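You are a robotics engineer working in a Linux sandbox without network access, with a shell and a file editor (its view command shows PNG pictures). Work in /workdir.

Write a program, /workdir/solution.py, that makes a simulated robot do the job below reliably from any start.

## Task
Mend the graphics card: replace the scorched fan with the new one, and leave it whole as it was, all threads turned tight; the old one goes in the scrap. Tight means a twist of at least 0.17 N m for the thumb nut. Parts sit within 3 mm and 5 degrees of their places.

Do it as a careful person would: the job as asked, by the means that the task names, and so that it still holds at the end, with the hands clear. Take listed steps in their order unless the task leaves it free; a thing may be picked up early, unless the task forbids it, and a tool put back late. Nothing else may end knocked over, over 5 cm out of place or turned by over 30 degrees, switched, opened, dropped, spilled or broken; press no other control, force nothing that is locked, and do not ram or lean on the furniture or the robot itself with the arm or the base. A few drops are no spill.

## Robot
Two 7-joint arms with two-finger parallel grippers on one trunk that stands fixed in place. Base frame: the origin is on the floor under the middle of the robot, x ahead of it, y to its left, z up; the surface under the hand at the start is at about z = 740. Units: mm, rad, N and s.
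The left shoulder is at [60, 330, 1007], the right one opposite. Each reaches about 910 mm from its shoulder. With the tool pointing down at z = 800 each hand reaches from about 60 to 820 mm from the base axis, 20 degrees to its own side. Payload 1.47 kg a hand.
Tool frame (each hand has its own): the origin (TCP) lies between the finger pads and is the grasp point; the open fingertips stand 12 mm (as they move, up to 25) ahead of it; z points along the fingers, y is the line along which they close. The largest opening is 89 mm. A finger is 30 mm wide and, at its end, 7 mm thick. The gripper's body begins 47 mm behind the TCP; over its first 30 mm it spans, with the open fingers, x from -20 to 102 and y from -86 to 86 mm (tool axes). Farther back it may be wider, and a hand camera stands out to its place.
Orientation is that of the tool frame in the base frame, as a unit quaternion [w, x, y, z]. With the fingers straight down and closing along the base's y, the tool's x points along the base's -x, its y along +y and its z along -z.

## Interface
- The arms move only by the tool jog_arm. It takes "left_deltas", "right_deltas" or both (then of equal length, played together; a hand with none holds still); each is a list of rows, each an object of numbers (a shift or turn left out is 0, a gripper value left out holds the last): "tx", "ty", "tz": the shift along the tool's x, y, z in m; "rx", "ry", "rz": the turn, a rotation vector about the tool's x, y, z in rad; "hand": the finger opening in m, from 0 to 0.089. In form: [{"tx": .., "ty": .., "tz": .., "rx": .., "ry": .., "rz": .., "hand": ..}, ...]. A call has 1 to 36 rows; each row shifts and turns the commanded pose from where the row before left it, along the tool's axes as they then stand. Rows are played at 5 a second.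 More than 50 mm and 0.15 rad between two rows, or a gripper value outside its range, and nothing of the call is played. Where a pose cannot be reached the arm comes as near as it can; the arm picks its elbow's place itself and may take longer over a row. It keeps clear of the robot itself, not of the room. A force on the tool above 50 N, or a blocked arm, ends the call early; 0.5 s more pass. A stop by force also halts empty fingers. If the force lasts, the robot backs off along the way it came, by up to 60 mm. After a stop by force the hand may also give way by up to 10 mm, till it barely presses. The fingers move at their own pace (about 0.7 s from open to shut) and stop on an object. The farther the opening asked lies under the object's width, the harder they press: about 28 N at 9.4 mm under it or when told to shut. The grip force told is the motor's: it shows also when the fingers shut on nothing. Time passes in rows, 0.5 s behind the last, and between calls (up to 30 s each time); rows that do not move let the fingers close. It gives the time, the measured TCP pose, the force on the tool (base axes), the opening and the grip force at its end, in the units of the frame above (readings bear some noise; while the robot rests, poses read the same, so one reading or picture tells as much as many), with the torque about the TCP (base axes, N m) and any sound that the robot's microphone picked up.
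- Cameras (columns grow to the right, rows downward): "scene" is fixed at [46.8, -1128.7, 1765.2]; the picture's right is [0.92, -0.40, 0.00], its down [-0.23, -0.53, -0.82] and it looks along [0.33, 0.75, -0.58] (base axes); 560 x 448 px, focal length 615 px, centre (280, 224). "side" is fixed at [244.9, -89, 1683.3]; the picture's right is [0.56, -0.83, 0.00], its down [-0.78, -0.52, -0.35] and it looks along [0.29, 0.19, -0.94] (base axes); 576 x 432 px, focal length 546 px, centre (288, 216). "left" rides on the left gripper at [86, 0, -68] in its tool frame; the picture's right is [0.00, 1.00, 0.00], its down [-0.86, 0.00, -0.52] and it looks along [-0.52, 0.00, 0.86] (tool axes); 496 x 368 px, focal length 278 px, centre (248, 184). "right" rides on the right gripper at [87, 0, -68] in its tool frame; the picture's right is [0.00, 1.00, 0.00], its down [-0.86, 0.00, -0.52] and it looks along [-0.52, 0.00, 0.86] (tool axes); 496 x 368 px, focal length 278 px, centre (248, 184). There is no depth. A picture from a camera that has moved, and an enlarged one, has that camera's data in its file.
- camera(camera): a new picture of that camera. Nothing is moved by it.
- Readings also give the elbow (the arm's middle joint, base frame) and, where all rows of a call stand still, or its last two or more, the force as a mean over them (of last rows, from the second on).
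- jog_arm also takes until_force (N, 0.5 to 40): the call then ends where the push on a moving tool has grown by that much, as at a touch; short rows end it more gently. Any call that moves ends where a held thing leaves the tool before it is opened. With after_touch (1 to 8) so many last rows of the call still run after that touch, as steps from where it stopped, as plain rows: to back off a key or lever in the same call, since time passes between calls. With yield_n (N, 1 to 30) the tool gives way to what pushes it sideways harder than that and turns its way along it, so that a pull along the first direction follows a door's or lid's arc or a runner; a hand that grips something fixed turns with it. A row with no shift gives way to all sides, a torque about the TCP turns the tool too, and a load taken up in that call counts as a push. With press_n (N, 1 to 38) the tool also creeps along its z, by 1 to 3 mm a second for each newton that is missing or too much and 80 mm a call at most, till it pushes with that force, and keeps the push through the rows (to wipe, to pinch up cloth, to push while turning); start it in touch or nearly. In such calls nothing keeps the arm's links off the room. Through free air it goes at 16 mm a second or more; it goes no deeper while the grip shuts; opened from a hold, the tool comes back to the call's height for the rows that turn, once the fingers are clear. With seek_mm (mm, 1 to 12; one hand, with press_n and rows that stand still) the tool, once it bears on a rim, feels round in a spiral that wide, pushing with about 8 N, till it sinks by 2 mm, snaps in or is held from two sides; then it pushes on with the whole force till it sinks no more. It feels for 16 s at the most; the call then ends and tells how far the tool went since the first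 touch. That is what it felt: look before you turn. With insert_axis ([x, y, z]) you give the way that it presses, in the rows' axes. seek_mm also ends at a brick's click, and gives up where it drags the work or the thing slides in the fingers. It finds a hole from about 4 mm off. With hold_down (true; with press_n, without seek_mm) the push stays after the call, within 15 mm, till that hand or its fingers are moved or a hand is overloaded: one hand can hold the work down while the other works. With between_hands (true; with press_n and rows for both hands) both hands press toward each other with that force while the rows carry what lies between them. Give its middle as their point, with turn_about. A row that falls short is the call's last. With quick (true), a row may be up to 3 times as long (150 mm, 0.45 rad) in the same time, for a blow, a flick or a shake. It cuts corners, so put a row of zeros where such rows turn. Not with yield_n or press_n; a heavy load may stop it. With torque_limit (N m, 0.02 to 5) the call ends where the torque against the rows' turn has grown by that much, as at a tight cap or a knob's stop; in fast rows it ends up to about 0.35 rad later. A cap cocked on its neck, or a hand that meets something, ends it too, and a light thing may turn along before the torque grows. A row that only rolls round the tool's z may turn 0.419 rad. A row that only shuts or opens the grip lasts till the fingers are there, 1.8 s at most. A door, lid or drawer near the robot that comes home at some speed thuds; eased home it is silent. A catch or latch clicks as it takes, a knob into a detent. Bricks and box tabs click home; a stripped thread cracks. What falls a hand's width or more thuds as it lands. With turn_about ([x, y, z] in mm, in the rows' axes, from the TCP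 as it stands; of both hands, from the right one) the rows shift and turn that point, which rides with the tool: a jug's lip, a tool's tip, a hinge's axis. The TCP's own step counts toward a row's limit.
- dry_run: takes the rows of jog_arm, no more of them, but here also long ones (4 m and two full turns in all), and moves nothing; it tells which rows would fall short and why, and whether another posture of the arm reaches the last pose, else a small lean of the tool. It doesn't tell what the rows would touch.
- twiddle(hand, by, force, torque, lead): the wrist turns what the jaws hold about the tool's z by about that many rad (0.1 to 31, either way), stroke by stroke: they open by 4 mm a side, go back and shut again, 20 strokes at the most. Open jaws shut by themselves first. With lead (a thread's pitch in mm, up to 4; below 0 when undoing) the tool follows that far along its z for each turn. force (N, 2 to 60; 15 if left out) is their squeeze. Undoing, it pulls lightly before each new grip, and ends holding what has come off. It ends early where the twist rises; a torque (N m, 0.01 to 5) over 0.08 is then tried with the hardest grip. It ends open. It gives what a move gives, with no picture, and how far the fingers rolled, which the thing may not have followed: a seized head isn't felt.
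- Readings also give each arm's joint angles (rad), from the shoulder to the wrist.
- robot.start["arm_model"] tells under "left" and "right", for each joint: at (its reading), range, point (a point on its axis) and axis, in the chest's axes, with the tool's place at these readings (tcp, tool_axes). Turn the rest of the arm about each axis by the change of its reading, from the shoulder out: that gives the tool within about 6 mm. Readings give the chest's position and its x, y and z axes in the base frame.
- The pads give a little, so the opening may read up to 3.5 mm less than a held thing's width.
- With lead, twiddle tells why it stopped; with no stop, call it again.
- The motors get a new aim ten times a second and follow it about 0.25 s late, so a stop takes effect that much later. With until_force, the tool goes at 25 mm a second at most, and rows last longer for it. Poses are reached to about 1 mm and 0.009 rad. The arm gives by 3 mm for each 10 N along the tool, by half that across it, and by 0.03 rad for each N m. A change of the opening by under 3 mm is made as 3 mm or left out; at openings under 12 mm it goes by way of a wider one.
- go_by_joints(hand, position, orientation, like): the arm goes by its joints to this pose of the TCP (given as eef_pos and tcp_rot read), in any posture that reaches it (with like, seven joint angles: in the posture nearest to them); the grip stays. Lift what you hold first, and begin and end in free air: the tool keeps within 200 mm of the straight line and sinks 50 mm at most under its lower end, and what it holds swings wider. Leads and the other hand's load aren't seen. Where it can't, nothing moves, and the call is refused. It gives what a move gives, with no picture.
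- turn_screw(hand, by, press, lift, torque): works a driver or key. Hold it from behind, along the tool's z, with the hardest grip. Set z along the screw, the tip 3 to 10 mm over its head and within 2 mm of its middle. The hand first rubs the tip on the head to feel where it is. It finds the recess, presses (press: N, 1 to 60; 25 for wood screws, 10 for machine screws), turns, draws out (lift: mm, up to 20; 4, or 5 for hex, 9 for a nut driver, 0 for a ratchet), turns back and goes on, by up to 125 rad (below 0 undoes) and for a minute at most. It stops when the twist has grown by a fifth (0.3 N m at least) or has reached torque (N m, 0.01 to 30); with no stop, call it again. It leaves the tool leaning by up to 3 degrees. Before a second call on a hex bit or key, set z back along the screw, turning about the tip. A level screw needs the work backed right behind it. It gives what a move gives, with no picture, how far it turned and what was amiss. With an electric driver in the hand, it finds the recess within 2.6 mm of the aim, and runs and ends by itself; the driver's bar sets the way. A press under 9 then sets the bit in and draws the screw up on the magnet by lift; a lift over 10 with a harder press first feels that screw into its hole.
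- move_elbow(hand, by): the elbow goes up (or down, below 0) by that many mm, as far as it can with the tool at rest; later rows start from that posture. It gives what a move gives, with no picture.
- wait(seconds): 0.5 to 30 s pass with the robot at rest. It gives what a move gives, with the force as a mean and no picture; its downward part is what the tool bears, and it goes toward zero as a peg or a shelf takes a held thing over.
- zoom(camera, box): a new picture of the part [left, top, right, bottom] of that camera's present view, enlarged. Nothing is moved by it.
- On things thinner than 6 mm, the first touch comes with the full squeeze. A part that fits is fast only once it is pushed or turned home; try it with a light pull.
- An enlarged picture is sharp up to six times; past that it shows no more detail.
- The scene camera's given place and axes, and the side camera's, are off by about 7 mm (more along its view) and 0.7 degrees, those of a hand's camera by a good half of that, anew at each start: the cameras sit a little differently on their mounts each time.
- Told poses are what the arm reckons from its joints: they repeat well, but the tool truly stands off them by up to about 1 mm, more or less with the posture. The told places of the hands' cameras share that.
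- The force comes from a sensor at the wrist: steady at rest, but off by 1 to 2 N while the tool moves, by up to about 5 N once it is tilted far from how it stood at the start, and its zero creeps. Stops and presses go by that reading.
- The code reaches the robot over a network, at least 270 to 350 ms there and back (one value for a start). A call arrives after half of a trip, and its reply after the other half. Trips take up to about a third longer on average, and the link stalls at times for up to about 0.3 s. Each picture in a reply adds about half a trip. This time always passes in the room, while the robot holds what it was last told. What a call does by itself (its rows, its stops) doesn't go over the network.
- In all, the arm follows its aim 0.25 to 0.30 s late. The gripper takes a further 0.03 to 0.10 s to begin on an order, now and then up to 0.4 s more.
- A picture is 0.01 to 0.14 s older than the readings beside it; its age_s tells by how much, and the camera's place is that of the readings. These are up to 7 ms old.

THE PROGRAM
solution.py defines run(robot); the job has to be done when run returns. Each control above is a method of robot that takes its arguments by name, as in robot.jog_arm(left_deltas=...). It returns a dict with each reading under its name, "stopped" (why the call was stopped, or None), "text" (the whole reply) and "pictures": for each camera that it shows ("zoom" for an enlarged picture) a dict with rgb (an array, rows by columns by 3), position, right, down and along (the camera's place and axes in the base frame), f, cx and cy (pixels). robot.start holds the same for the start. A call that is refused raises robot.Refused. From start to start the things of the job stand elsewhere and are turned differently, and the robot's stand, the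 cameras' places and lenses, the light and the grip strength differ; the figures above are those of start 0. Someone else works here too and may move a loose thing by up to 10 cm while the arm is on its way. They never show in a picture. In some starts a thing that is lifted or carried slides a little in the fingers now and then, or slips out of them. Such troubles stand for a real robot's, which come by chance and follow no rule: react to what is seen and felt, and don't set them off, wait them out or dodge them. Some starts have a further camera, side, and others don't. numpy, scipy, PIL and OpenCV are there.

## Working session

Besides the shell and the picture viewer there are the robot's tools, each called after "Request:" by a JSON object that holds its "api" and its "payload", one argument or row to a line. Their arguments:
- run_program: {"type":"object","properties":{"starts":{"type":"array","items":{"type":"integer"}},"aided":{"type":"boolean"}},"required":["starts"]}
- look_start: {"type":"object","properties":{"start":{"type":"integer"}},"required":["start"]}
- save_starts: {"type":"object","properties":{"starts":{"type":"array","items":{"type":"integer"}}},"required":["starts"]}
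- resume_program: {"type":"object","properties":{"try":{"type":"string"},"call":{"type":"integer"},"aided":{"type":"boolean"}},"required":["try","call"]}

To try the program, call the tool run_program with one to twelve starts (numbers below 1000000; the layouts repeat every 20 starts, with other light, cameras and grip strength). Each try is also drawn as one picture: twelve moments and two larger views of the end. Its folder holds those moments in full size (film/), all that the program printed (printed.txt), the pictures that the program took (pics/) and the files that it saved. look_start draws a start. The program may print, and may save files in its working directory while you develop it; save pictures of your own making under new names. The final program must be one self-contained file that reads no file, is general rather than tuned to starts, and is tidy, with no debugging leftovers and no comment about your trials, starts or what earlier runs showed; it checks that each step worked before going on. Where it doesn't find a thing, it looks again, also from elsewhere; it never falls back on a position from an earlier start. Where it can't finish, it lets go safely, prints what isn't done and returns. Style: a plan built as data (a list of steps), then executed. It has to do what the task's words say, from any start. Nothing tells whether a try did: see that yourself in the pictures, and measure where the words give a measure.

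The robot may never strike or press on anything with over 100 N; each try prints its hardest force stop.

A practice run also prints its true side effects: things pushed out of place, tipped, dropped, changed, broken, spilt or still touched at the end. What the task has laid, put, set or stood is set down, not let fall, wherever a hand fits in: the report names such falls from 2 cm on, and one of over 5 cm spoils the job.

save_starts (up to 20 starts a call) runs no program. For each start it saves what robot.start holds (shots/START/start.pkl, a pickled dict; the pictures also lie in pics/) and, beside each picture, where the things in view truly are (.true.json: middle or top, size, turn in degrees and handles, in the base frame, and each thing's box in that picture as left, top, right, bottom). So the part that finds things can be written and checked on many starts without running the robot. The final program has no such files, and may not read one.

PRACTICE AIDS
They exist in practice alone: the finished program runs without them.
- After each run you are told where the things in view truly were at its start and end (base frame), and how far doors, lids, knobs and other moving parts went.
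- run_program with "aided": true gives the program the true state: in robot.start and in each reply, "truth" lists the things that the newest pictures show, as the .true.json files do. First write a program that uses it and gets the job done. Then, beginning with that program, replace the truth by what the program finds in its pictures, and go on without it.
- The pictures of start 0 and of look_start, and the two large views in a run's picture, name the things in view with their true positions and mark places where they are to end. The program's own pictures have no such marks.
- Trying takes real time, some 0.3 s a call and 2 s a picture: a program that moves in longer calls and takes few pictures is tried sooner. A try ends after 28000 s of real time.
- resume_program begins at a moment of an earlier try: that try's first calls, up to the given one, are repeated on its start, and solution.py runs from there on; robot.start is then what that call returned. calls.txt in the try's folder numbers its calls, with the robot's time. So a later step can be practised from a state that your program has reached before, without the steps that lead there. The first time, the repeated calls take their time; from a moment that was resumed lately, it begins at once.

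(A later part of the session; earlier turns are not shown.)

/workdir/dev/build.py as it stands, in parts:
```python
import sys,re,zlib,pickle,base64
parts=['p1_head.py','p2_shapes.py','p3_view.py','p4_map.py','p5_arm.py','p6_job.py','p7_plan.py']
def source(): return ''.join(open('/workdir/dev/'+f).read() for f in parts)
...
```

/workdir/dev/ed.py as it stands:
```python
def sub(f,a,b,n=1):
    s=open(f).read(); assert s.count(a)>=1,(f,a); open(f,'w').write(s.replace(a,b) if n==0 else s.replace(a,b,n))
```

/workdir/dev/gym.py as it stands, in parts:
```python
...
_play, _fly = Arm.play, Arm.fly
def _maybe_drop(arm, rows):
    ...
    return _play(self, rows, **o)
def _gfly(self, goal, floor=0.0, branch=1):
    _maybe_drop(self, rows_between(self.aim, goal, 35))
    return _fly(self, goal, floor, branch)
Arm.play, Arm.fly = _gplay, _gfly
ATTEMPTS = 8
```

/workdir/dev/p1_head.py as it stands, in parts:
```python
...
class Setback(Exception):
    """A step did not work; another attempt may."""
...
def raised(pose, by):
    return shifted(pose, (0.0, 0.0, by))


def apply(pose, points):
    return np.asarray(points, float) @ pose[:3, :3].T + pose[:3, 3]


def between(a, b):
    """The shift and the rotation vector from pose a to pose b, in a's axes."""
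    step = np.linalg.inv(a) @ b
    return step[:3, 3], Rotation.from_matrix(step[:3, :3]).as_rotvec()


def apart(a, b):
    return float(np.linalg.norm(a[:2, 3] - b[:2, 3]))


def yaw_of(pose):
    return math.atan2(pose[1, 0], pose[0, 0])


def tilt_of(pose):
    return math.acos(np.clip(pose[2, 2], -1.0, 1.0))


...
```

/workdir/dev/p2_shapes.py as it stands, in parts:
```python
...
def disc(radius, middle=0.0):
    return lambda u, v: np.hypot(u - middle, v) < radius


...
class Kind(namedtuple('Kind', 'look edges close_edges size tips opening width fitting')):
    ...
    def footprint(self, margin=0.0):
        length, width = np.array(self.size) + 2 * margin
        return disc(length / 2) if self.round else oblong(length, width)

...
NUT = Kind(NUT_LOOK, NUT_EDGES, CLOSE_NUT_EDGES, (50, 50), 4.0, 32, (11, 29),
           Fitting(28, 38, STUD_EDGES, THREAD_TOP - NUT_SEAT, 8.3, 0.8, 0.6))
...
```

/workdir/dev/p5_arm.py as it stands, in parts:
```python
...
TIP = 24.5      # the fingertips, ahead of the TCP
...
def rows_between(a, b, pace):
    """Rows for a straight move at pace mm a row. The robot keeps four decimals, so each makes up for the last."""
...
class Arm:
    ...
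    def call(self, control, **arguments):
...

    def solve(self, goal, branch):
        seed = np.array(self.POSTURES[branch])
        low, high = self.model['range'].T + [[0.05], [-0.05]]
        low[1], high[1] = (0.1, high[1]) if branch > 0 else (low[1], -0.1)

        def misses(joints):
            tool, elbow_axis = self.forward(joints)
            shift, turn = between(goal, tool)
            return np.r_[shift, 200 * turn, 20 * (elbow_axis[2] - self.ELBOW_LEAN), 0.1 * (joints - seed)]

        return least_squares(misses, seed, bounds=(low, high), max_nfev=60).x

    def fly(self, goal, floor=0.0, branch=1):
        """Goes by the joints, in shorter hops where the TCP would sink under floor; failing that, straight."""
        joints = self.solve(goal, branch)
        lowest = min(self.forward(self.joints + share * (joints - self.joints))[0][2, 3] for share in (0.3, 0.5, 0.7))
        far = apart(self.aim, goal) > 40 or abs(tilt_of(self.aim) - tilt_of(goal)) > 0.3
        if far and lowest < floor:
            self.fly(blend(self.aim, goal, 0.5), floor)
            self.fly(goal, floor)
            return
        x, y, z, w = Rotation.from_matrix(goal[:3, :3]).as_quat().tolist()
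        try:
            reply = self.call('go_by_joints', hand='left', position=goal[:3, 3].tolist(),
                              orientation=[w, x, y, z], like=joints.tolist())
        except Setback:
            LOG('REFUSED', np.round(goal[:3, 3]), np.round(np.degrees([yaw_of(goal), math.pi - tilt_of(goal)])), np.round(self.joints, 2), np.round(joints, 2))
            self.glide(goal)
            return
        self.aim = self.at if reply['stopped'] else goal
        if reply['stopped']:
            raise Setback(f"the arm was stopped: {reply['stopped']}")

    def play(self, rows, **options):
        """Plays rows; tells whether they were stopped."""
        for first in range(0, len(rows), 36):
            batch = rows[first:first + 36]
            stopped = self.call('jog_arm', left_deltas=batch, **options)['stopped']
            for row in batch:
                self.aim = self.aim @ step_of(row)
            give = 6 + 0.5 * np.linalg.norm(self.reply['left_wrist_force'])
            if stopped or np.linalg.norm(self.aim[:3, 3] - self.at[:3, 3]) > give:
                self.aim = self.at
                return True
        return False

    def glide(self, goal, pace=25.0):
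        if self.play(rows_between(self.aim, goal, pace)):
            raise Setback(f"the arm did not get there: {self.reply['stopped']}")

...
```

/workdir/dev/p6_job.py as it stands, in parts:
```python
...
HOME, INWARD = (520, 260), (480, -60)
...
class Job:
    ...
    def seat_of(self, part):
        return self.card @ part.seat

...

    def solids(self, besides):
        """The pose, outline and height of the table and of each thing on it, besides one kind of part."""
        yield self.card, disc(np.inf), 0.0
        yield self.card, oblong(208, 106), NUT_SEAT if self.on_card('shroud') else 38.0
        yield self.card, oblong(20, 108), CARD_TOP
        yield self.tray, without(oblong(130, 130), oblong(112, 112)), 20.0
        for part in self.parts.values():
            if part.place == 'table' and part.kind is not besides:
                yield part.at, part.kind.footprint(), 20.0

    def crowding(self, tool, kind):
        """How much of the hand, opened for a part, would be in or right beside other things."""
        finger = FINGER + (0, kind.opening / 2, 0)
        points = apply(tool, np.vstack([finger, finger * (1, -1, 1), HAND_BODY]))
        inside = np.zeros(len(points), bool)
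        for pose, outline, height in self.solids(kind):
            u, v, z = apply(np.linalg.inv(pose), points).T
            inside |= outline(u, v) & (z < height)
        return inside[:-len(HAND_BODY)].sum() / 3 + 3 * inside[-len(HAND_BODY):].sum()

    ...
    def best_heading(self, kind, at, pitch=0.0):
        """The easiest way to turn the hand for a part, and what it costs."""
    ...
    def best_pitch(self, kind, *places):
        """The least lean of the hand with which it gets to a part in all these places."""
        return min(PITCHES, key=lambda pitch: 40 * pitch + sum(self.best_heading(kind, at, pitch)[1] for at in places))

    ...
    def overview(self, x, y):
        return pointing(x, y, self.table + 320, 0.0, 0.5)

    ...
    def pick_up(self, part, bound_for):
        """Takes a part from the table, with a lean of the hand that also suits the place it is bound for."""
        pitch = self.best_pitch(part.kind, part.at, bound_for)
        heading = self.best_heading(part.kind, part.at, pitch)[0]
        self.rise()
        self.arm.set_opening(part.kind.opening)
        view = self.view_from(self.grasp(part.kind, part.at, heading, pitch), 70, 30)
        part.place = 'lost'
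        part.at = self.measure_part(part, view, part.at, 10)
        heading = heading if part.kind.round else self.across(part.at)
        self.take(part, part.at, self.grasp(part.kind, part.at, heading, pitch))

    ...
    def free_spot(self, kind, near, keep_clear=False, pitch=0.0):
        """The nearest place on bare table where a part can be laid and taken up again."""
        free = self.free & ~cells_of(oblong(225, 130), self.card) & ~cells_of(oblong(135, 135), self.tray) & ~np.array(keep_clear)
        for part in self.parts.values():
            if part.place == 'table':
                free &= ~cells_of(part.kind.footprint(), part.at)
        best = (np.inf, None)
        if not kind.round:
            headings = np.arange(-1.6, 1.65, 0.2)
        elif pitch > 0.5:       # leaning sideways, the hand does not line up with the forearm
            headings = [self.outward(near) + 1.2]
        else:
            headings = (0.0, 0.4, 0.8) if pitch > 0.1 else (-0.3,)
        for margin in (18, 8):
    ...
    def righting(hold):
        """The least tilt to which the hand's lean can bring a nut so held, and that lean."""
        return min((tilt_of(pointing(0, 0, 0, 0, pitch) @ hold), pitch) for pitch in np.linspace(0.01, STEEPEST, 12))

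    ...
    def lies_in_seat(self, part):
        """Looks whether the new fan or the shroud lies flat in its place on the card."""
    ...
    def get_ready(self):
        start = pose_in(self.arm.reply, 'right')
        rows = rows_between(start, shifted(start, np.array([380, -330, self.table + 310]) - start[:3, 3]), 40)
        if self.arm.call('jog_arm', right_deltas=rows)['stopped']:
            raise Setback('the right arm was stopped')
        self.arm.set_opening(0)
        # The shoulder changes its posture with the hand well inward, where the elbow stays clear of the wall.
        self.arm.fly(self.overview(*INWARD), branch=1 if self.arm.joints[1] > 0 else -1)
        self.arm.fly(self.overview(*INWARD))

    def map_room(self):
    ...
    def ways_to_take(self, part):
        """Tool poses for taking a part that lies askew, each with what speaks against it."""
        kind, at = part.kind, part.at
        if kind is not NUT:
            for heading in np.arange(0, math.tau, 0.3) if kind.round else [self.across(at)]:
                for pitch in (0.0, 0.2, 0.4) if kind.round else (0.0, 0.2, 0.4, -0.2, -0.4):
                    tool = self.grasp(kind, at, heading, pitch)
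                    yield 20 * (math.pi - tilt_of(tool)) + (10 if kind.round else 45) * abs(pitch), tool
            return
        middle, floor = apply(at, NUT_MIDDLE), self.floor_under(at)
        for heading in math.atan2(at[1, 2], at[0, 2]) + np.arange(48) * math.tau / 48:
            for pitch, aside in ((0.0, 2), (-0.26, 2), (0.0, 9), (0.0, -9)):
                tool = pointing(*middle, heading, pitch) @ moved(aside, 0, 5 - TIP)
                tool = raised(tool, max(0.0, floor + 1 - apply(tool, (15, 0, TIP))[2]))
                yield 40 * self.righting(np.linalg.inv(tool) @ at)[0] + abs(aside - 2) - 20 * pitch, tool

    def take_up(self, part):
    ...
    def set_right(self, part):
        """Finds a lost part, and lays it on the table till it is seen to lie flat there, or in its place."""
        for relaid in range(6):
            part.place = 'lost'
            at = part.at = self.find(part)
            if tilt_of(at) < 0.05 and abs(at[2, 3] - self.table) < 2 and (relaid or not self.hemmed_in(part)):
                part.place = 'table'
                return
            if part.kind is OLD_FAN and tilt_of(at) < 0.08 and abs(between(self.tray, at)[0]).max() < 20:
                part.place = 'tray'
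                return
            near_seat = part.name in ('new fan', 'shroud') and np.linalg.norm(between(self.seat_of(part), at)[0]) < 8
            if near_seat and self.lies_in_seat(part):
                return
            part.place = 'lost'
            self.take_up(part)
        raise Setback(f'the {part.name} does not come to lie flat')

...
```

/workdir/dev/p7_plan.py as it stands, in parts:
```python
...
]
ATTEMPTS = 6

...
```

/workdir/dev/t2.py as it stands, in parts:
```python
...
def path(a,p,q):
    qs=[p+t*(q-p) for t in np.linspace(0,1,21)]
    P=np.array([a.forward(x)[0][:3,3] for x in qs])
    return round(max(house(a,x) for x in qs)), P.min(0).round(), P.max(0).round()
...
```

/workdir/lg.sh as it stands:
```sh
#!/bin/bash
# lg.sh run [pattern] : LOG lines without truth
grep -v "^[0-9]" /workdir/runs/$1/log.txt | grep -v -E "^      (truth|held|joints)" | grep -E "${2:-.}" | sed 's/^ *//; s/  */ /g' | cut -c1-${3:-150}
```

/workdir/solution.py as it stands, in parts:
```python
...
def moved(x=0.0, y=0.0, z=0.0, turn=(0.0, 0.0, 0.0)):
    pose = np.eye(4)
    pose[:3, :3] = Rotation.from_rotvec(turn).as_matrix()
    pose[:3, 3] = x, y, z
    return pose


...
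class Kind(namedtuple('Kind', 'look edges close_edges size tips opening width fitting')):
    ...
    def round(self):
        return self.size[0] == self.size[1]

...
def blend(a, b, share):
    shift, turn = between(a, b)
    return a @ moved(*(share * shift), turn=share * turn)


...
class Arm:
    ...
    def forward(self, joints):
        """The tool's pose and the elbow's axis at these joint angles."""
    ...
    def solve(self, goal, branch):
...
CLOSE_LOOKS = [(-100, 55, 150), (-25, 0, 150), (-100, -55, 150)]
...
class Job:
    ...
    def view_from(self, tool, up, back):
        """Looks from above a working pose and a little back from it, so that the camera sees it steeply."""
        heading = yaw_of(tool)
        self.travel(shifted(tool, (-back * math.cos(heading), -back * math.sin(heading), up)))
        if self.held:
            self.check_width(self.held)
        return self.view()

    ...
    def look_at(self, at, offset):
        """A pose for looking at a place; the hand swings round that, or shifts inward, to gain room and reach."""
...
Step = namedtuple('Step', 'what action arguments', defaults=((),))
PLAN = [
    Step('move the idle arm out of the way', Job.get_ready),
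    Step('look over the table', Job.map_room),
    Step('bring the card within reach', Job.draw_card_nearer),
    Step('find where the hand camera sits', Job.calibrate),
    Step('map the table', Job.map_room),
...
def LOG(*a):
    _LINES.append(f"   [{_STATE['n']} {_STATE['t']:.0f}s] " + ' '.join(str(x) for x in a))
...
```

```bash
cd /workdir/dev && python3 build.py 049_start136 72 && cat >> ../solution.py <<'EOF'
def _exp(job):
    a = job.arm
    LOG('joints', a.joints)
    near = moved(439, 185, 813)
    for off in CLOSE_LOOKS[:1]:
        g = job.look_at(near, off); q = a.solve(g, 1)
        LOG(np.round(g[:3, 3]), np.round(q, 2), np.array([a.forward(a.joints + s * (q - a.joints))[0][:3, 3] for s in np.linspace(0, 1, 11)]).T.round(0).tolist())
        g = blend(a.at, g, 0.5); q = a.solve(g, 1)
        LOG(np.round(g[:3, 3]), np.round(q, 2), np.array([a.forward(a.joints + s * (q - a.joints))[0][:3, 3] for s in np.linspace(0, 1, 11)]).T.round(0).tolist())
    a.aim = a.at
    job.view_from(job.look_at(near, CLOSE_LOOKS[0]), 0, 0)
PLAN[:] = [Step('exp', _exp)]
ATTEMPTS = 1
EOF
```

```text
built 1677 lines
```

Request:
{"api": "resume_program", "payload": {
  "try": "049_start136",
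  "call": 276
}}

```text
start 136: the program ran to its end; ended at 695 s after 5 calls; force stops 1, the hardest at 50 N; side effects: none; picture: runs/050_start136/film.png
truly, at the start (base frame, mm): graphics card middle [433.0, 198.0, 769.0], turned -92.0 degrees; fan shroud middle [435.0, 197.0, 784.0], turned -92.0 degrees; fan middle [593.0, 220.0, 750.0], turned -111.0 degrees; fan middle [433.0, 150.0, 778.0], turned -92.0 degrees; thumb nut middle [393.0, 199.0, 794.0], turned -92.0 degrees; thumb nut middle [477.0, 196.0, 794.0], turned -92.0 degrees; scorched fan middle [437.0, 244.0, 778.0], turned -92.0 degrees; scrap top [622.0, 59.0, 744.0], turned 142.0 degrees; key switch middle [520.0, -115.0, 748.0], turned -90.0 degrees; key switch middle [570.0, -115.0, 748.0], turned -90.0 degrees; key switch middle [520.0, -165.0, 748.0], turned -90.0 degrees; key switch middle [570.0, -165.0, 748.0], turned -90.0 degrees; keypad circuit board middle [430.0, -215.0, 763.0], turned -90.0 degrees; key switch middle [620.0, -115.0, 748.0], turned -90.0 degrees; scrap tray middle [622.0, 59.0, 750.0], turned -38.0 degrees; key switch middle [620.0, -165.0, 748.0], turned -90.0 degrees
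truly, at the end (base frame, mm): graphics card middle [431.0, 201.0, 769.0], turned -93.0 degrees; fan shroud middle [433.0, 199.0, 784.0], turned -93.0 degrees; fan middle [593.0, 220.0, 750.0], turned -111.0 degrees; fan middle [429.0, 153.0, 778.0], turned -93.0 degrees; thumb nut middle [541.0, 145.0, 750.0], turned 5.0 degrees; thumb nut middle [456.0, 163.0, 789.0], turned 103.0 degrees; scorched fan middle [436.0, 247.0, 778.0], turned -94.0 degrees; scrap top [622.0, 59.0, 744.0], turned 142.0 degrees; switch plate middle [430.0, -385.0, 756.0], turned -90.0 degrees; plate rest middle [430.0, -385.0, 747.0], turned -90.0 degrees; keypad circuit board middle [430.0, -215.0, 763.0], turned -90.0 degrees; macro pad case middle [573.0, -300.0, 750.0], turned -90.0 degrees; key switch middle [520.0, -165.0, 748.0], turned -90.0 degrees; scrap tray middle [622.0, 59.0, 750.0], turned -38.0 degrees; key switch middle [570.0, -165.0, 748.0], turned -90.0 degrees; key switch middle [520.0, -115.0, 748.0], turned -90.0 degrees
While trying to exp: the arm was stopped: stopped (left hand): the force on the tool passed its limit at 50 N (the readings are from after the stop); the commanded pose is now the measured one.
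Not done: exp.
```

```bash
cd /workdir; cut -c1-330 runs/050_start136/log.txt; grep -A3 "go_by" runs/050_start136/calls.txt | tail -3
```

```text
   [72 0s] STEP exp
   [72 0s] joints [ 1.489 -0.026 -1.126  2.456 -0.037  0.693  0.707]
   [72 0s] [354. 240. 899.] [ 3.    0.91 -2.48  3.    0.62  0.62 -0.05] [[439.0, 413.0, 392.0, 378.0, 369.0, 365.0, 363.0, 363.0, 362.0, 360.0, 355.0], [186.0, 200.0, 217.0, 236.0, 252.0, 265.0, 271.0, 272.0, 267.0, 256.0, 240.0], [841.0, 811.0, 794.0, 787.0, 791.0, 801.0, 818.0, 837.0, 858.0, 879.0, 899.0]]
   [72 0s] [397. 213. 870.] [ 2.6   0.57 -2.16  2.72  0.63  0.67  0.08] [[439.0, 425.0, 413.0, 403.0, 397.0, 394.0, 392.0, 393.0, 394.0, 396.0, 397.0], [186.0, 192.0, 199.0, 206.0, 214.0, 220.0, 224.0, 225.0, 224.0, 220.0, 213.0], [841.0, 823.0, 811.0, 804.0, 801.0, 804.0, 811.0, 821.0, 835.0, 851.0, 870.0]]
      joints off 0.39 low 810 true low 823 from [1.49, -0.03, -1.13, 2.46, -0.04, 0.69, 0.71] like [2.29, 0.49, -1.89, 2.57, 0.64, 0.75, 0.13] got [1.92, 0.19, -1.54, 2.48, 0.26, 0.72, 0.45]
73 689.2 go_by_joints 0 {} p=[425.0, 193.9, 826.2] h=15.9 w=0.0 f=[0.8, -0.1, 0.9] house=377 stopped (left hand): the force on the tool passed its limit at 50 N (the readings are from 
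   [73 689s] SETBACK the arm was stopped: stopped (left hand): the force on the tool passed its limit at 50 N (the readings are from after the stop); the commanded pose is now the measured one
74 690.3 jog_arm 1 {} p=[424.5, 193.8, 826.3] h=16.0 w=0.0 f=[1.0, -0.5, 0.1] house=376  
75 691.7 jog_arm 2 {} p=[425.0, 194.0, 826.9] h=16.0 w=5.5 f=[0.4, 0.3, 2.3] house=377  
76 692.9 jog_arm 1 {} p=[424.0, 193.9, 835.6] h=16.0 w=6.1 f=[0.4, -0.7, -0.5] house=377  
      joints off 0.04 low 835 true low 835 from [2.04, 0.2, -1.66, 2.47, 0.26, 0.75, 0.45] like [2.31, 0.64, -2.29, 2.32, 0.63, 0.83, -0.3] got [2.26, 0.67, -2.26, 2.31, 0.67, 0.85, -0.33]
77 695.0 go_by_joints 0 {} p=[519.6, 260.3, 1060.1] h=-0.0 w=6.1 f=[0.1, -0.4, -0.3] house=297  
279 691.7 s jog_arm
280 692.9 s jog_arm
281 695.0 s go_by_joints
```

```bash
cd /workdir/dev && cat > /tmp/e4.py <<'EOF'
from ed import sub
s=open('p5_arm.py').read()
a=s.index("    def fly(self"); b=s.index("    def play(self")
s=s[:a]+'''    def swing(self, goal, branch=1):
        """Goes by the joints; failing that, straight."""
        x, y, z, w = Rotation.from_matrix(goal[:3, :3]).as_quat().tolist()
        try:
            reply = self.call('go_by_joints', hand='left', position=goal[:3, 3].tolist(),
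                              orientation=[w, x, y, z], like=self.solve(goal, branch).tolist())
        except Setback:
            LOG('REFUSED', np.round(goal[:3, 3]), np.round(np.degrees([yaw_of(goal), math.pi - tilt_of(goal)])), np.round(self.joints, 2))
            self.glide(goal)
            return
        self.aim = self.at if reply['stopped'] else goal
        if reply['stopped']:
            raise Setback(f"the arm was stopped: {reply['stopped']}")

    def fly(self, goal, floor):
        """Swings to a pose; in shorter hops, or higher up, where the TCP would sink under floor on the way."""
        way = np.linspace(self.joints, self.solve(goal), 11)[1:-1]
        sag = floor - min(self.forward(joints)[0][2, 3] for joints in way)
        if sag <= 0:
            self.swing(goal)
        elif apart(self.aim, goal) > 40 or abs(tilt_of(self.aim) - tilt_of(goal)) > 0.3:
            self.fly(blend(self.aim, goal, 0.5), floor)
            self.fly(goal, floor)
        else:
            LOG('SAG', round(sag, 1), np.round(goal[:3, 3]))
            self.glide(raised(self.aim, sag + 3))
            self.swing(raised(goal, sag + 3))
            self.glide(goal)

'''+s[b:]
s=s.replace("def solve(self, goal, branch):","def solve(self, goal, branch=1):")
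open('p5_arm.py','w').write(s)
sub('p6_job.py','''        self.arm.fly(self.overview(*INWARD), branch=1 if self.arm.joints[1] > 0 else -1)
        self.arm.fly(self.overview(*INWARD))
''','''        self.arm.swing(self.overview(*INWARD), 1 if self.arm.joints[1] > 0 else -1)
        self.arm.swing(self.overview(*INWARD))
''')
sub('gym.py','''def _gfly(self, goal, floor=0.0, branch=1):
    _maybe_drop(self, rows_between(self.aim, goal, 35))
    return _fly(self, goal, floor, branch)''','''def _gfly(self, goal, floor):
    _maybe_drop(self, rows_between(self.aim, goal, 35))
    return _fly(self, goal, floor)''')
sub('p6_job.py','''    def solids(self, besides):
        """The pose, outline and height of the table and of each thing on it, besides one kind of part."""''','''    def solids(self):
        """The pose, outline and height of the table and of each thing on it."""''')
sub('p6_job.py','''            if part.place == 'table' and part.kind is not besides:
                yield part.at, part.kind.footprint(), 20.0''','''            if part.place == 'table':
                yield part.at, disc(14) if part.kind is NUT else part.kind.footprint(), 20.0''')
sub('p6_job.py','self.solids(kind)','self.solids()')
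sub('p6_job.py','''        pitch = self.best_pitch(part.kind, part.at, bound_for)
        heading = self.best_heading(part.kind, part.at, pitch)[0]
''','''        part.place = 'lost'
        pitch = self.best_pitch(part.kind, part.at, bound_for)
        heading = self.best_heading(part.kind, part.at, pitch)[0]
''')
sub('p6_job.py','''70, 30)
        part.place = 'lost'
''','''70, 30)
''')
sub('p6_job.py','''                tool = raised(tool, max(0.0, floor + 1 - apply(tool, (15, 0, TIP))[2]))
                yield 40 * self.righting(np.linalg.inv(tool) @ at)[0] + abs(aside - 2) - 20 * pitch, tool
''','''                short = max(0.0, floor + 0.5 - apply(tool, (15, 0, TIP))[2])
                tilt_left = self.righting(np.linalg.inv(tool) @ at)[0]
                yield 40 * tilt_left + abs(aside - 2) - 20 * pitch + 6 * max(0.0, short - 4.5), raised(tool, short)
''')
sub('p6_job.py','''            near_seat = part.name in ('new fan', 'shroud') and np.linalg.norm(between(self.seat_of(part), at)[0]) < 8
            if near_seat and self.lies_in_seat(part):
                return
''','''            if part.kind is NUT and tilt_of(at) < 0.2 and apart(self.seat_of(part), at) < 5:
                part.place = 'card'
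                return
            near_seat = part.name in ('new fan', 'shroud') and np.linalg.norm(between(self.seat_of(part), at)[0]) < 8
            if near_seat and self.lies_in_seat(part):
                return
''')
sub('p7_plan.py','ATTEMPTS = 6','ATTEMPTS = 8')
EOF
python3 - <<'EOF'
import sys; sys.path.insert(0,'/workdir/dev')
exec(open('/tmp/e4.py').read())
EOF
grep -n "\.fly(" p*.py; sed -n '/def set_right/,/def find_lost/p' p6_job.py
```

```text
p5_arm.py:122:            self.fly(blend(self.aim, goal, 0.5), floor)
p5_arm.py:123:            self.fly(goal, floor)
p6_job.py:71:            self.arm.fly(above, floor=height - 3)
p6_job.py:451:        self.arm.fly(pointing(*tool[:2, 3], height + 10, yaw_of(tool)), floor=height - 3)
p6_job.py:452:        self.arm.fly(raised(tool, height + 10 - tool[2, 3]), floor=height - 3)
    def set_right(self, part):
        """Finds a lost part, and lays it on the table till it is seen to lie flat there, or in its place."""
        for relaid in range(6):
            part.place = 'lost'
            at = part.at = self.find(part)
            if tilt_of(at) < 0.05 and abs(at[2, 3] - self.table) < 2 and (relaid or not self.hemmed_in(part)):
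                part.place = 'table'
                return
            if part.kind is OLD_FAN and tilt_of(at) < 0.08 and abs(between(self.tray, at)[0]).max() < 20:
                part.place = 'tray'
                return
            if part.kind is NUT and tilt_of(at) < 0.2 and apart(self.seat_of(part), at) < 5:
                part.place = 'card'
                return
            near_seat = part.name in ('new fan', 'shroud') and np.linalg.norm(between(self.seat_of(part), at)[0]) < 8
            if near_seat and self.lies_in_seat(part):
                return
            part.place = 'lost'
            self.take_up(part)
        raise Setback(f'the {part.name} does not come to lie flat')

    def find_lost_parts(self):
```

```bash
cd /workdir/dev && python3 build.py gym2 5 'far nut' 6
```

```text
built 1719 lines
```

Request:
{"api": "run_program", "payload": {
  "starts": [134,136,138,139,140,141],
  "aided": true
}}

```text
start 134: the program ran to its end; ended at 1250 s after 548 calls; force stops 0; side effects: none; picture: runs/051_start134/film.png
truly, at the start (base frame, mm): graphics card middle [642.0, 97.0, 769.0], turned -87.0 degrees; fan shroud middle [644.0, 96.0, 784.0], turned -87.0 degrees; fan middle [651.0, 325.0, 750.0], turned 64.0 degrees; fan middle [646.0, 49.0, 778.0], turned -87.0 degrees; thumb nut middle [602.0, 94.0, 794.0], turned -87.0 degrees; thumb nut middle [686.0, 99.0, 794.0], turned -87.0 degrees; scorched fan middle [641.0, 143.0, 778.0], turned -87.0 degrees; scrap top [562.0, -124.0, 744.0], turned 90.0 degrees; scrap tray middle [562.0, -124.0, 750.0], turned -90.0 degrees; key switch middle [570.0, -215.0, 748.0], turned -90.0 degrees; keypad circuit board middle [480.0, -315.0, 763.0], turned -90.0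 degrees; key switch middle [570.0, -265.0, 748.0], turned -90.0 degrees; key switch middle [620.0, -215.0, 748.0], turned -90.0 degrees; key switch middle [620.0, -265.0, 748.0], turned -90.0 degrees; key switch middle [670.0, -215.0, 748.0], turned -90.0 degrees; key switch middle [670.0, -265.0, 748.0], turned -90.0 degrees
truly, at the end (base frame, mm): graphics card middle [640.0, 98.0, 769.0], turned -86.0 degrees; fan shroud middle [643.0, 98.0, 784.0], turned -86.0 degrees; fan middle [651.0, 325.0, 750.0], turned 64.0 degrees; fan middle [644.0, 50.0, 778.0], turned -91.0 degrees; thumb nut middle [599.0, 252.0, 748.0], turned 18.0 degrees; thumb nut middle [518.0, 55.0, 748.0], turned 35.0 degrees; scorched fan middle [638.0, 144.0, 778.0], turned -83.0 degrees; scrap top [562.0, -124.0, 744.0], turned 90.0 degrees; keypad circuit board middle [480.0, -315.0, 763.0], turned -90.0 degrees; scrap tray middle [562.0, -124.0, 750.0], turned -90.0 degrees; switch plate middle [480.0, -485.0, 756.0], turned -90.0 degrees; plate rest middle [480.0, -485.0, 747.0], turned -90.0 degrees; key switch middle [570.0, -265.0, 748.0], turned -90.0 degrees; key switch middle [570.0, -215.0, 748.0], turned -90.0 degrees; key switch middle [620.0, -265.0, 748.0], turned -90.0 degrees; macro pad case middle [623.0, -400.0, 750.0], turned -90.0 degrees
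While trying to drop: dropped.
While trying to drop: dropped.
While trying to drop: dropped.
While trying to drop: dropped.
While trying to drop: dropped.
While trying to drop: the far nut is not in the fingers.
While trying to drop: the far nut is not in the fingers.
While trying to drop: dropped.
Done: the new fan is in, both nuts are tight and the scorched fan is in the scrap.

start 136: the program ran to its end; ended at 1224 s after 551 calls; force stops 0; side effects: pad knob0 was pushed out of place; picture: runs/051_start136/film.png
truly, at the start (base frame, mm): graphics card middle [433.0, 198.0, 769.0], turned -92.0 degrees; fan shroud middle [435.0, 197.0, 784.0], turned -92.0 degrees; fan middle [593.0, 220.0, 750.0], turned -111.0 degrees; fan middle [433.0, 150.0, 778.0], turned -92.0 degrees; thumb nut middle [393.0, 199.0, 794.0], turned -92.0 degrees; thumb nut middle [477.0, 196.0, 794.0], turned -92.0 degrees; scorched fan middle [437.0, 244.0, 778.0], turned -92.0 degrees; scrap top [622.0, 59.0, 744.0], turned 142.0 degrees; key switch middle [520.0, -115.0, 748.0], turned -90.0 degrees; key switch middle [570.0, -115.0, 748.0], turned -90.0 degrees; key switch middle [520.0, -165.0, 748.0], turned -90.0 degrees; key switch middle [570.0, -165.0, 748.0], turned -90.0 degrees; keypad circuit board middle [430.0, -215.0, 763.0], turned -90.0 degrees; key switch middle [620.0, -115.0, 748.0], turned -90.0 degrees; scrap tray middle [622.0, 59.0, 750.0], turned -38.0 degrees; key switch middle [620.0, -165.0, 748.0], turned -90.0 degrees
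truly, at the end (base frame, mm): graphics card middle [432.0, 205.0, 769.0], turned -97.0 degrees; fan shroud middle [646.0, -40.0, 771.0], turned -58.0 degrees; fan middle [598.0, 221.0, 750.0], turned -109.0 degrees; fan middle [429.0, 157.0, 778.0], turned -105.0 degrees; thumb nut middle [550.0, 141.0, 748.0], turned 32.0 degrees; thumb nut middle [533.0, 156.0, 751.0], turned 147.0 degrees; scorched fan middle [440.0, 251.0, 778.0], turned -97.0 degrees; scrap top [622.0, 59.0, 744.0], turned 142.0 degrees; switch plate middle [430.0, -385.0, 756.0], turned -90.0 degrees; plate rest middle [430.0, -385.0, 747.0], turned -90.0 degrees; board rest middle [402.0, -230.0, 747.0], turned -76.0 degrees; keypad circuit board middle [444.0, -221.0, 757.0], turned -77.0 degrees; macro pad case middle [573.0, -300.0, 750.0], turned -90.0 degrees; key switch middle [524.0, -162.0, 748.0], turned -90.0 degrees; scrap tray middle [622.0, 59.0, 750.0], turned -38.0 degrees; key switch middle [570.0, -165.0, 748.0], turned -90.0 degrees
While trying to drop: dropped.
While trying to drop: dropped.
While trying to drop: dropped.
While trying to drop: the far nut is not in the fingers.
While trying to drop: the far nut is not in the fingers.
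While trying to drop: the far nut is not in the fingers.
While trying to drop: dropped.
While trying to drop: dropped.
While trying to drop: the far nut did not come to stand.
While trying to drop: the far nut did not come to stand.
While trying to drop: the far nut did not come to stand.
While trying to drop: the far nut did not come to stand.
While trying to drop: the far nut did not come to stand.
While trying to drop: the far nut did not come to stand.
While trying to drop: the far nut did not come to stand.
Not done: drop; drop.

start 138: the program ran to its end; ended at 514 s after 172 calls; force stops 0; side effects: none; picture: runs/051_start138/film.png
truly, at the start (base frame, mm): graphics card middle [574.0, 117.0, 769.0], turned -103.0 degrees; fan shroud middle [576.0, 116.0, 784.0], turned -103.0 degrees; fan middle [687.0, 374.0, 750.0], turned 114.0 degrees; fan middle [566.0, 70.0, 778.0], turned -103.0 degrees; thumb nut middle [535.0, 125.0, 794.0], turned -103.0 degrees; thumb nut middle [617.0, 106.0, 794.0], turned -103.0 degrees; scorched fan middle [587.0, 162.0, 778.0], turned -103.0 degrees; scrap top [689.0, -123.0, 744.0], turned 90.0 degrees; key switch middle [570.0, -215.0, 748.0], turned -90.0 degrees; key switch middle [620.0, -215.0, 748.0], turned -90.0 degrees; key switch middle [570.0, -265.0, 748.0], turned -90.0 degrees; scrap tray middle [689.0, -123.0, 750.0], turned -90.0 degrees; keypad circuit board middle [480.0, -315.0, 763.0], turned -90.0 degrees; key switch middle [670.0, -215.0, 748.0], turned -90.0 degrees; key switch middle [620.0, -265.0, 748.0], turned -90.0 degrees; key switch middle [670.0, -265.0, 748.0], turned -90.0 degrees
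truly, at the end (base frame, mm): graphics card middle [573.0, 119.0, 769.0], turned -102.0 degrees; fan shroud middle [575.0, 117.0, 784.0], turned -101.0 degrees; fan middle [687.0, 374.0, 750.0], turned 114.0 degrees; fan middle [565.0, 72.0, 778.0], turned -103.0 degrees; thumb nut middle [471.0, 150.0, 748.0], turned 4.0 degrees; thumb nut middle [454.0, 77.0, 751.0], turned -28.0 degrees; scorched fan middle [585.0, 164.0, 778.0], turned -103.0 degrees; scrap top [689.0, -123.0, 744.0], turned 90.0 degrees; keypad circuit board middle [480.0, -315.0, 763.0], turned -90.0 degrees; switch plate middle [480.0, -485.0, 756.0], turned -90.0 degrees; plate rest middle [480.0, -485.0, 747.0], turned -90.0 degrees; key switch middle [570.0, -265.0, 748.0], turned -90.0 degrees; key switch middle [570.0, -215.0, 748.0], turned -90.0 degrees; key switch middle [620.0, -265.0, 748.0], turned -90.0 degrees; macro pad case middle [622.0, -400.0, 750.0], turned -90.0 degrees; key switch middle [620.0, -215.0, 748.0], turned -90.0 degrees
While trying to drop: dropped.
While trying to drop: the far nut did not come to stand.
While trying to drop: the far nut did not come to stand.
While trying to drop: the far nut did not come to stand.
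While trying to drop: the far nut did not come to stand.
While trying to drop: the far nut did not come to stand.
While trying to drop: the far nut did not come to stand.
While trying to drop: the far nut did not come to stand.
Not done: drop; drop; drop; drop; drop; drop.

start 139: the program ran to its end; ended at 3619 s after 1712 calls; force stops 0; side effects: none; picture: runs/051_start139/film.png
truly, at the start (base frame, mm): graphics card middle [591.0, 185.0, 769.0], turned -131.0 degrees; fan shroud middle [592.0, 183.0, 784.0], turned -131.0 degrees; fan middle [713.0, 385.0, 750.0], turned -84.0 degrees; fan middle [561.0, 148.0, 778.0], turned -131.0 degrees; thumb nut middle [561.0, 211.0, 794.0], turned -131.0 degrees; thumb nut middle [624.0, 155.0, 794.0], turned -131.0 degrees; scorched fan middle [623.0, 218.0, 778.0], turned -131.0 degrees; scrap top [660.0, -46.0, 744.0], turned 70.0 degrees; scrap tray middle [660.0, -46.0, 750.0], turned -110.0 degrees; key switch middle [620.0, -215.0, 748.0], turned -90.0 degrees; key switch middle [670.0, -215.0, 748.0], turned -90.0 degrees; key switch middle [620.0, -265.0, 748.0], turned -90.0 degrees; keypad circuit board middle [530.0, -315.0, 763.0], turned -90.0 degrees; key switch middle [670.0, -265.0, 748.0], turned -90.0 degrees; key switch middle [720.0, -215.0, 748.0], turned -90.0 degrees; key switch middle [720.0, -265.0, 748.0], turned -90.0 degrees
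truly, at the end (base frame, mm): graphics card middle [591.0, 187.0, 769.0], turned -130.0 degrees; fan shroud middle [592.0, 184.0, 784.0], turned -130.0 degrees; fan middle [713.0, 385.0, 750.0], turned -84.0 degrees; fan middle [561.0, 149.0, 778.0], turned -130.0 degrees; thumb nut middle [526.0, 276.0, 748.0], turned 21.0 degrees; thumb nut middle [673.0, 88.0, 748.0], turned 27.0 degrees; scorched fan middle [622.0, 221.0, 778.0], turned -131.0 degrees; scrap top [660.0, -46.0, 744.0], turned 70.0 degrees; keypad circuit board middle [530.0, -315.0, 763.0], turned -90.0 degrees; switch plate middle [530.0, -485.0, 756.0], turned -90.0 degrees; plate rest middle [530.0, -485.0, 747.0], turned -90.0 degrees; key switch middle [620.0, -265.0, 748.0], turned -90.0 degrees; key switch middle [620.0, -215.0, 748.0], turned -90.0 degrees; key switch middle [670.0, -265.0, 748.0], turned -90.0 degrees; macro pad case middle [673.0, -400.0, 750.0], turned -90.0 degrees; key switch middle [670.0, -215.0, 748.0], turned -90.0 degrees
While trying to drop: dropped.
While trying to drop: dropped.
While trying to drop: dropped.
While trying to drop: the far nut does not come to lie flat.
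While trying to drop: the far nut does not come to lie flat.
While trying to drop: the far nut does not come to lie flat.
While trying to drop: dropped.
While trying to drop: dropped.
While trying to drop: dropped.
While trying to drop: the far nut does not come to lie flat.
While trying to drop: the far nut does not come to lie flat.
While trying to drop: the far nut does not come to lie flat.
While trying to drop: the far nut does not come to lie flat.
While trying to drop: the far nut does not come to lie flat.
While trying to drop: the far nut does not come to lie flat.
While trying to drop: the far nut is not in the fingers.
Not done: drop.

start 140: the program ran to its end; ended at 2817 s after 1207 calls; force stops 0; side effects: none; picture: runs/051_start140/film.png
truly, at the start (base frame, mm): graphics card middle [506.0, 136.0, 769.0], turned -100.0 degrees; fan shroud middle [508.0, 135.0, 784.0], turned -100.0 degrees; fan middle [545.0, 372.0, 750.0], turned 153.0 degrees; fan middle [499.0, 89.0, 778.0], turned -100.0 degrees; thumb nut middle [466.0, 143.0, 794.0], turned -100.0 degrees; thumb nut middle [549.0, 128.0, 794.0], turned -100.0 degrees; scorched fan middle [516.0, 182.0, 778.0], turned -100.0 degrees; scrap top [550.0, -98.0, 744.0], turned 108.0 degrees; scrap tray middle [550.0, -98.0, 750.0], turned -72.0 degrees; key switch middle [470.0, -215.0, 748.0], turned -90.0 degrees; key switch middle [520.0, -215.0, 748.0], turned -90.0 degrees; key switch middle [570.0, -215.0, 748.0], turned -90.0 degrees; key switch middle [470.0, -265.0, 748.0], turned -90.0 degrees; key switch middle [520.0, -265.0, 748.0], turned -90.0 degrees; key switch middle [570.0, -265.0, 748.0], turned -90.0 degrees; gold knob middle [625.0, -240.0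, 748.0], turned -90.0 degrees
truly, at the end (base frame, mm): graphics card middle [504.0, 139.0, 769.0], turned -99.0 degrees; fan shroud middle [506.0, 138.0, 784.0], turned -98.0 degrees; fan middle [545.0, 372.0, 750.0], turned 153.0 degrees; fan middle [498.0, 92.0, 778.0], turned -100.0 degrees; thumb nut middle [391.0, 118.0, 748.0], turned -4.0 degrees; thumb nut middle [686.0, 107.0, 748.0], turned 38.0 degrees; scorched fan middle [513.0, 185.0, 778.0], turned -100.0 degrees; scrap top [550.0, -98.0, 744.0], turned 108.0 degrees; keypad circuit board middle [380.0, -315.0, 763.0], turned -90.0 degrees; key switch middle [470.0, -265.0, 748.0], turned -90.0 degrees; switch plate middle [380.0, -485.0, 756.0], turned -90.0 degrees; key switch middle [470.0, -215.0, 748.0], turned -90.0 degrees; key switch middle [520.0, -265.0, 748.0], turned -90.0 degrees; macro pad case middle [522.0, -400.0, 750.0], turned -90.0 degrees; plate rest middle [380.0, -485.0, 747.0], turned -90.0 degrees; key switch middle [520.0, -215.0, 748.0], turned -90.0 degrees
While trying to drop: dropped.
While trying to drop: the far nut is not where it was.
While trying to drop: dropped.
While trying to drop: dropped.
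While trying to drop: dropped.
While trying to drop: the far nut does not come to lie flat.
While trying to drop: the far nut does not come to lie flat.
While trying to drop: the far nut does not come to lie flat.
While trying to drop: the far nut does not come to lie flat.
While trying to drop: the far nut does not come to lie flat.
While trying to drop: the far nut does not come to lie flat.
While trying to drop: the far nut does not come to lie flat.
Not done: drop; drop; drop.

start 141: the program ran to its end; ended at 1326 s after 533 calls; force stops 0; side effects: none; picture: runs/051_start141/film.png
truly, at the start (base frame, mm): graphics card middle [554.0, 207.0, 769.0], turned -91.0 degrees; fan shroud middle [556.0, 206.0, 784.0], turned -91.0 degrees; fan middle [566.0, 420.0, 750.0], turned -20.0 degrees; fan middle [554.0, 159.0, 778.0], turned -91.0 degrees; thumb nut middle [514.0, 207.0, 794.0], turned -91.0 degrees; thumb nut middle [598.0, 205.0, 794.0], turned -91.0 degrees; scorched fan middle [557.0, 253.0, 778.0], turned -91.0 degrees; scrap top [544.0, -13.0, 744.0], turned 77.0 degrees; scrap tray middle [544.0, -13.0, 750.0], turned -103.0 degrees; key switch middle [570.0, -115.0, 748.0], turned -90.0 degrees; key switch middle [570.0, -165.0, 748.0], turned -90.0 degrees; keypad circuit board middle [480.0, -215.0, 763.0], turned -90.0 degrees; board rest middle [480.0, -215.0, 747.0], turned -90.0 degrees; key switch middle [620.0, -115.0, 748.0], turned -90.0 degrees; key switch middle [620.0, -165.0, 748.0], turned -90.0 degrees; key switch middle [670.0, -115.0, 748.0], turned -90.0 degrees
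truly, at the end (base frame, mm): graphics card middle [551.0, 209.0, 769.0], turned -90.0 degrees; fan shroud middle [554.0, 208.0, 784.0], turned -88.0 degrees; fan middle [566.0, 420.0, 750.0], turned -20.0 degrees; fan middle [552.0, 161.0, 778.0], turned -90.0 degrees; thumb nut middle [446.0, 205.0, 748.0], turned 11.0 degrees; thumb nut middle [760.0, 197.0, 751.0], turned -36.0 degrees; scorched fan middle [553.0, 256.0, 778.0], turned -91.0 degrees; scrap top [544.0, -13.0, 744.0], turned 77.0 degrees; switch plate middle [480.0, -385.0, 756.0], turned -90.0 degrees; plate rest middle [480.0, -385.0, 747.0], turned -90.0 degrees; keypad circuit board middle [480.0, -215.0, 763.0], turned -90.0 degrees; board rest middle [480.0, -215.0, 747.0], turned -90.0 degrees; macro pad case middle [622.0, -300.0, 750.0], turned -90.0 degrees; key switch middle [570.0, -165.0, 748.0], turned -90.0 degrees; key switch middle [570.0, -115.0, 748.0], turned -90.0 degrees; scrap tray middle [544.0, -13.0, 750.0], turned -103.0 degrees
While trying to drop: dropped.
While trying to drop: dropped.
While trying to drop: the arm did not get there: stopped in row 13 (left hand): the held thing left the tool; the commanded pose is now the measured one.
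While trying to drop: the arm was stopped: stopped (left hand): the held thing left the tool; the commanded pose is now the measured one.
While trying to drop: the far nut is not in the fingers.
While trying to drop: the arm was stopped: stopped (left hand): the held thing left the tool; the commanded pose is now the measured one.
While trying to drop: the far nut is not in the fingers.
While trying to drop: the far nut does not come to lie flat.
While trying to drop: the arm was stopped: stopped (left hand): the held thing left the tool; the commanded pose is now the measured one.
Not done: drop; drop; drop; drop; drop.
```

```bash
cd /workdir; f() { ./lg.sh 051_start$1 "DROP|RECOV|SETBACK|inspect far|take up|turn over|set down|hold|SAG|REFUSED" 150 | grep -v "SETBACK dropped" | sed -n '/DROP/,$p' | sed 's/ [0-9]*s\]/]/; s/far nut //; s/\. / /g; s/\.\]/]/g; s/\.0\b//g'; }; echo == 138; f 138 | head -16; echo == 136; f 136 | tail -32 | head -18; echo == 139; f 139 | sed -n '25,58p'; echo == 140; f 140 | tail -14; echo == 141; f 141 | sed -n '10,50p'
```

```text
== 138
[119] DROP from [ 3 45 68] to [617, 106, 807] 75 [ 2 43 67]
[125] set down [680 84] True 14.1
[125] SETBACK the did not come to stand
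[131] set down [712 172] True 13.9
[131] SETBACK the did not come to stand
[137] set down [680 260] True 14.1
[137] SETBACK the did not come to stand
[143] set down [600 308] True 13.9
[143] SETBACK the did not come to stand
[149] set down [520 356] True 14.3
[149] SETBACK the did not come to stand
[155] set down [488 268] True 14.2
[155] SETBACK the did not come to stand
[161] set down [456 76] True 14.1
[161] SETBACK the did not come to stand
[166] SAG 4.8 [464 99 864]
== 136
[411] hold [-8.89 5.24 30.46] 25.3
[412] turn over [28 45] [440 44] 0.8
[418] set down [430 33] True 2.65
[427] inspect [444 42 740] [444.3 41.7 750.4] 0 240 1
[435] RECOVERED table [444 42 740] [444, 41, 748] 0 [159 13 8]
[441] hold [ 0.2 -0.33 28.4 ] 22.4
[448] DROP from [-0 42 63] to [533, 156, 751] 90 [41 98 12]
[458] inspect [530 160 740] [529.8 156 751.5] 90 126 0.52
[470] inspect [442 194 740] [440.7 203.2 764.5] 136.1 147 0.47
[470] take up [443 203 810] [-8 0] 0 0
[475] hold [-1.99 -7.29 41.28] 13.1
[476] turn over [115 55] [440 44] 1
[484] set down [418 12] True 36.45
[484] SETBACK the did not come to stand
[485] turn over [115 55] [448 -76] 0.6
[495] set down [415 -97] True 36.05
[495] SETBACK the did not come to stand
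[496] turn over [115 55] [504 -68] 0.4
== 139
[236] set down [648 66] True 0.88
[245] inspect [656 76 740] [655.8 75.2 750.6] 0 278 1
[253] RECOVERED table [656 75 740] [656, 75, 748] 0 [ 47 117 8]
[259] hold [-0.23 -0.28 28.6 ] 24
[265] DROP from [ 0 42 74] to [610, 131, 794] 180 [31 47 54]
[280] inspect [612 130 772] [610.3 130.7 790.9] 180 380 0.92
[280] take up [611 132 811] [59 0] 0 0
[284] hold [-1.87 -0.08 9.3 ] 22
[285] turn over [125 55] [656 84] 1
[291] set down [647 71] True 0.66
[300] inspect [660 90 740] [661 90.7 744.9] 180 330 0.99
[300] take up [663 90 765] [-9 0] 0 0
[305] hold [-2.01 0.46 9.6 ] 24
[306] turn over [125 55] [656 84] 0.9
[313] set down [646 72] True 0.56
[322] inspect [662 94 740] [662.6 93.7 744.9] 180 335 0.99
[322] take up [665 94 765] [1 0] 0 0
[327] hold [-2.31 0.15 9.4 ] 24
[328] turn over [125 55] [656 84] 0.9
[335] set down [647 72] True 0.66
[344] inspect [664 96 740] [664.4 96 744.9] 180 335 0.99
[344] take up [666 96 765] [-3 0] 0 0
[350] hold [-2.15 0.44 9.9 ] 23.5
[351] turn over [125 55] [656 84] 0.9
[358] set down [646 72] True 0.56
[367] inspect [660 92 740] [661.3 92.8 744.9] 180 330 0.99
[367] take up [663 92 765] [-22 0] 0 0
[372] hold [-1.75 -0.13 9.5 ] 24
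[373] turn over [125 55] [656 84] 0.9
[380] set down [647 71] True 0.56
[389] inspect [662 94 740] [663 93.9 744.9] 180 336 0.99
[389] take up [665 93 765] [-24 0] 0 0
[394] hold [-1.92 -0.41 9.7 ] 23.1
[395] turn over [125 55] [656 84] 0.9
== 140
[1150] hold [-9.1 -0.08 9.59] 24
[1151] turn over [125 55] [680 100] 1
[1158] set down [673 91] True 1.27
[1167] inspect [688 112 740] [688.7 111.3 745 ] 180 331 0.99
[1167] take up [682 105 765] [-139 0] 14 0
[1172] hold [-9.54 0.22 9.71] 21.9
[1173] turn over [125 55] [680 100] 1
[1180] set down [673 91] True 0.65
[1189] inspect [684 106 740] [685.6 106.5 745 ] 180 322 0.98
[1189] take up [684 105 765] [-140 0] 16 0
[1194] hold [-1.99 0.11 9.6 ] 23.5
[1195] turn over [125 55] [680 100] 1
[1202] set down [671 87] True 0.86
[1203] SETBACK the does not come to lie flat
== 141
[160] turn over [20 55] [664 100] 0.9
[167] set down [655 89] True 0.46
[176] inspect [662 98 740] [662.5 97.9 750.8] 0 270 1
[184] RECOVERED table [663 98 740] [662, 98, 748] 0 [114 104 8]
[190] hold [-0.18 0.52 28.6 ] 24
[195] DROP from [15 8 74] to [581, 170, 787] 15 [39 25 47]
[204] inspect [582 170 772] [580.4 170.3 789.6] 12.4 217 0.49
[204] take up [580 168 811] [-105 0] 0 0
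[209] hold [-4.42 -1 35.73] 22.8
[211] SETBACK the arm did not get there: stopped in row 13 (left hand): the held thing left the tool; the commanded pose is now the measured one
[226] inspect [678 136 740] [678.8 135.1 745 ] 180 297 0.98
[226] take up [680 136 765] [33 0] 0 0
[231] hold [-2.19 -0.61 9.3 ] 22
[232] turn over [125 55] [680 108] 1
[239] set down [672 95] True 0.56
[248] inspect [684 114 740] [685.5 115 745 ] 180 304 0.96
[248] take up [688 115 765] [-7 0] 0 0
[253] hold [-1.9 -0.32 9.4 ] 24
[254] turn over [125 55] [688 108] 1
[261] set down [679 95] True 0.46
[270] inspect [696 118 740] [697.9 117.8 745 ] 180 321 0.96
[270] take up [699 116 765] [-58 0] 0 0
[275] hold [-2.18 -0.79 9.1 ] 23.5
[276] turn over [125 55] [696 108] 1
[278] SETBACK the arm was stopped: stopped (left hand): the held thing left the tool; the commanded pose is now the measured one
[287] inspect [690 100 740] [689.7 100.3 745 ] 180 288 0.97
[287] take up [691 99 765] [-45 0] 0 0
[292] hold [-1.95 -0.25 9.4 ] 24
[293] turn over [125 55] [688 100] 0.9
[300] set down [679 87] True 0.46
[309] inspect [692 108 740] [693.2 108.4 745 ] 180 313 0.99
[309] take up [694 107 765] [-51 0] 0 0
[314] hold [-2.15 0.08 9 ] 23.2
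[315] turn over [125 55] [696 100] 1
[322] set down [687 88] True 0.36
[331] inspect [702 108 740] [702.2 108 745 ] 180 304 0.99
[331] take up [701 106 765] [-115 0] 0 0
[336] hold [-2.08 0.07 9.6 ] 22.8
[337] turn over [125 55] [704 108] 1
[343] SETBACK the is not in the fingers
[353] inspect [712 120 740] [713.8 119.7 745 ] 180 321 0.97
```

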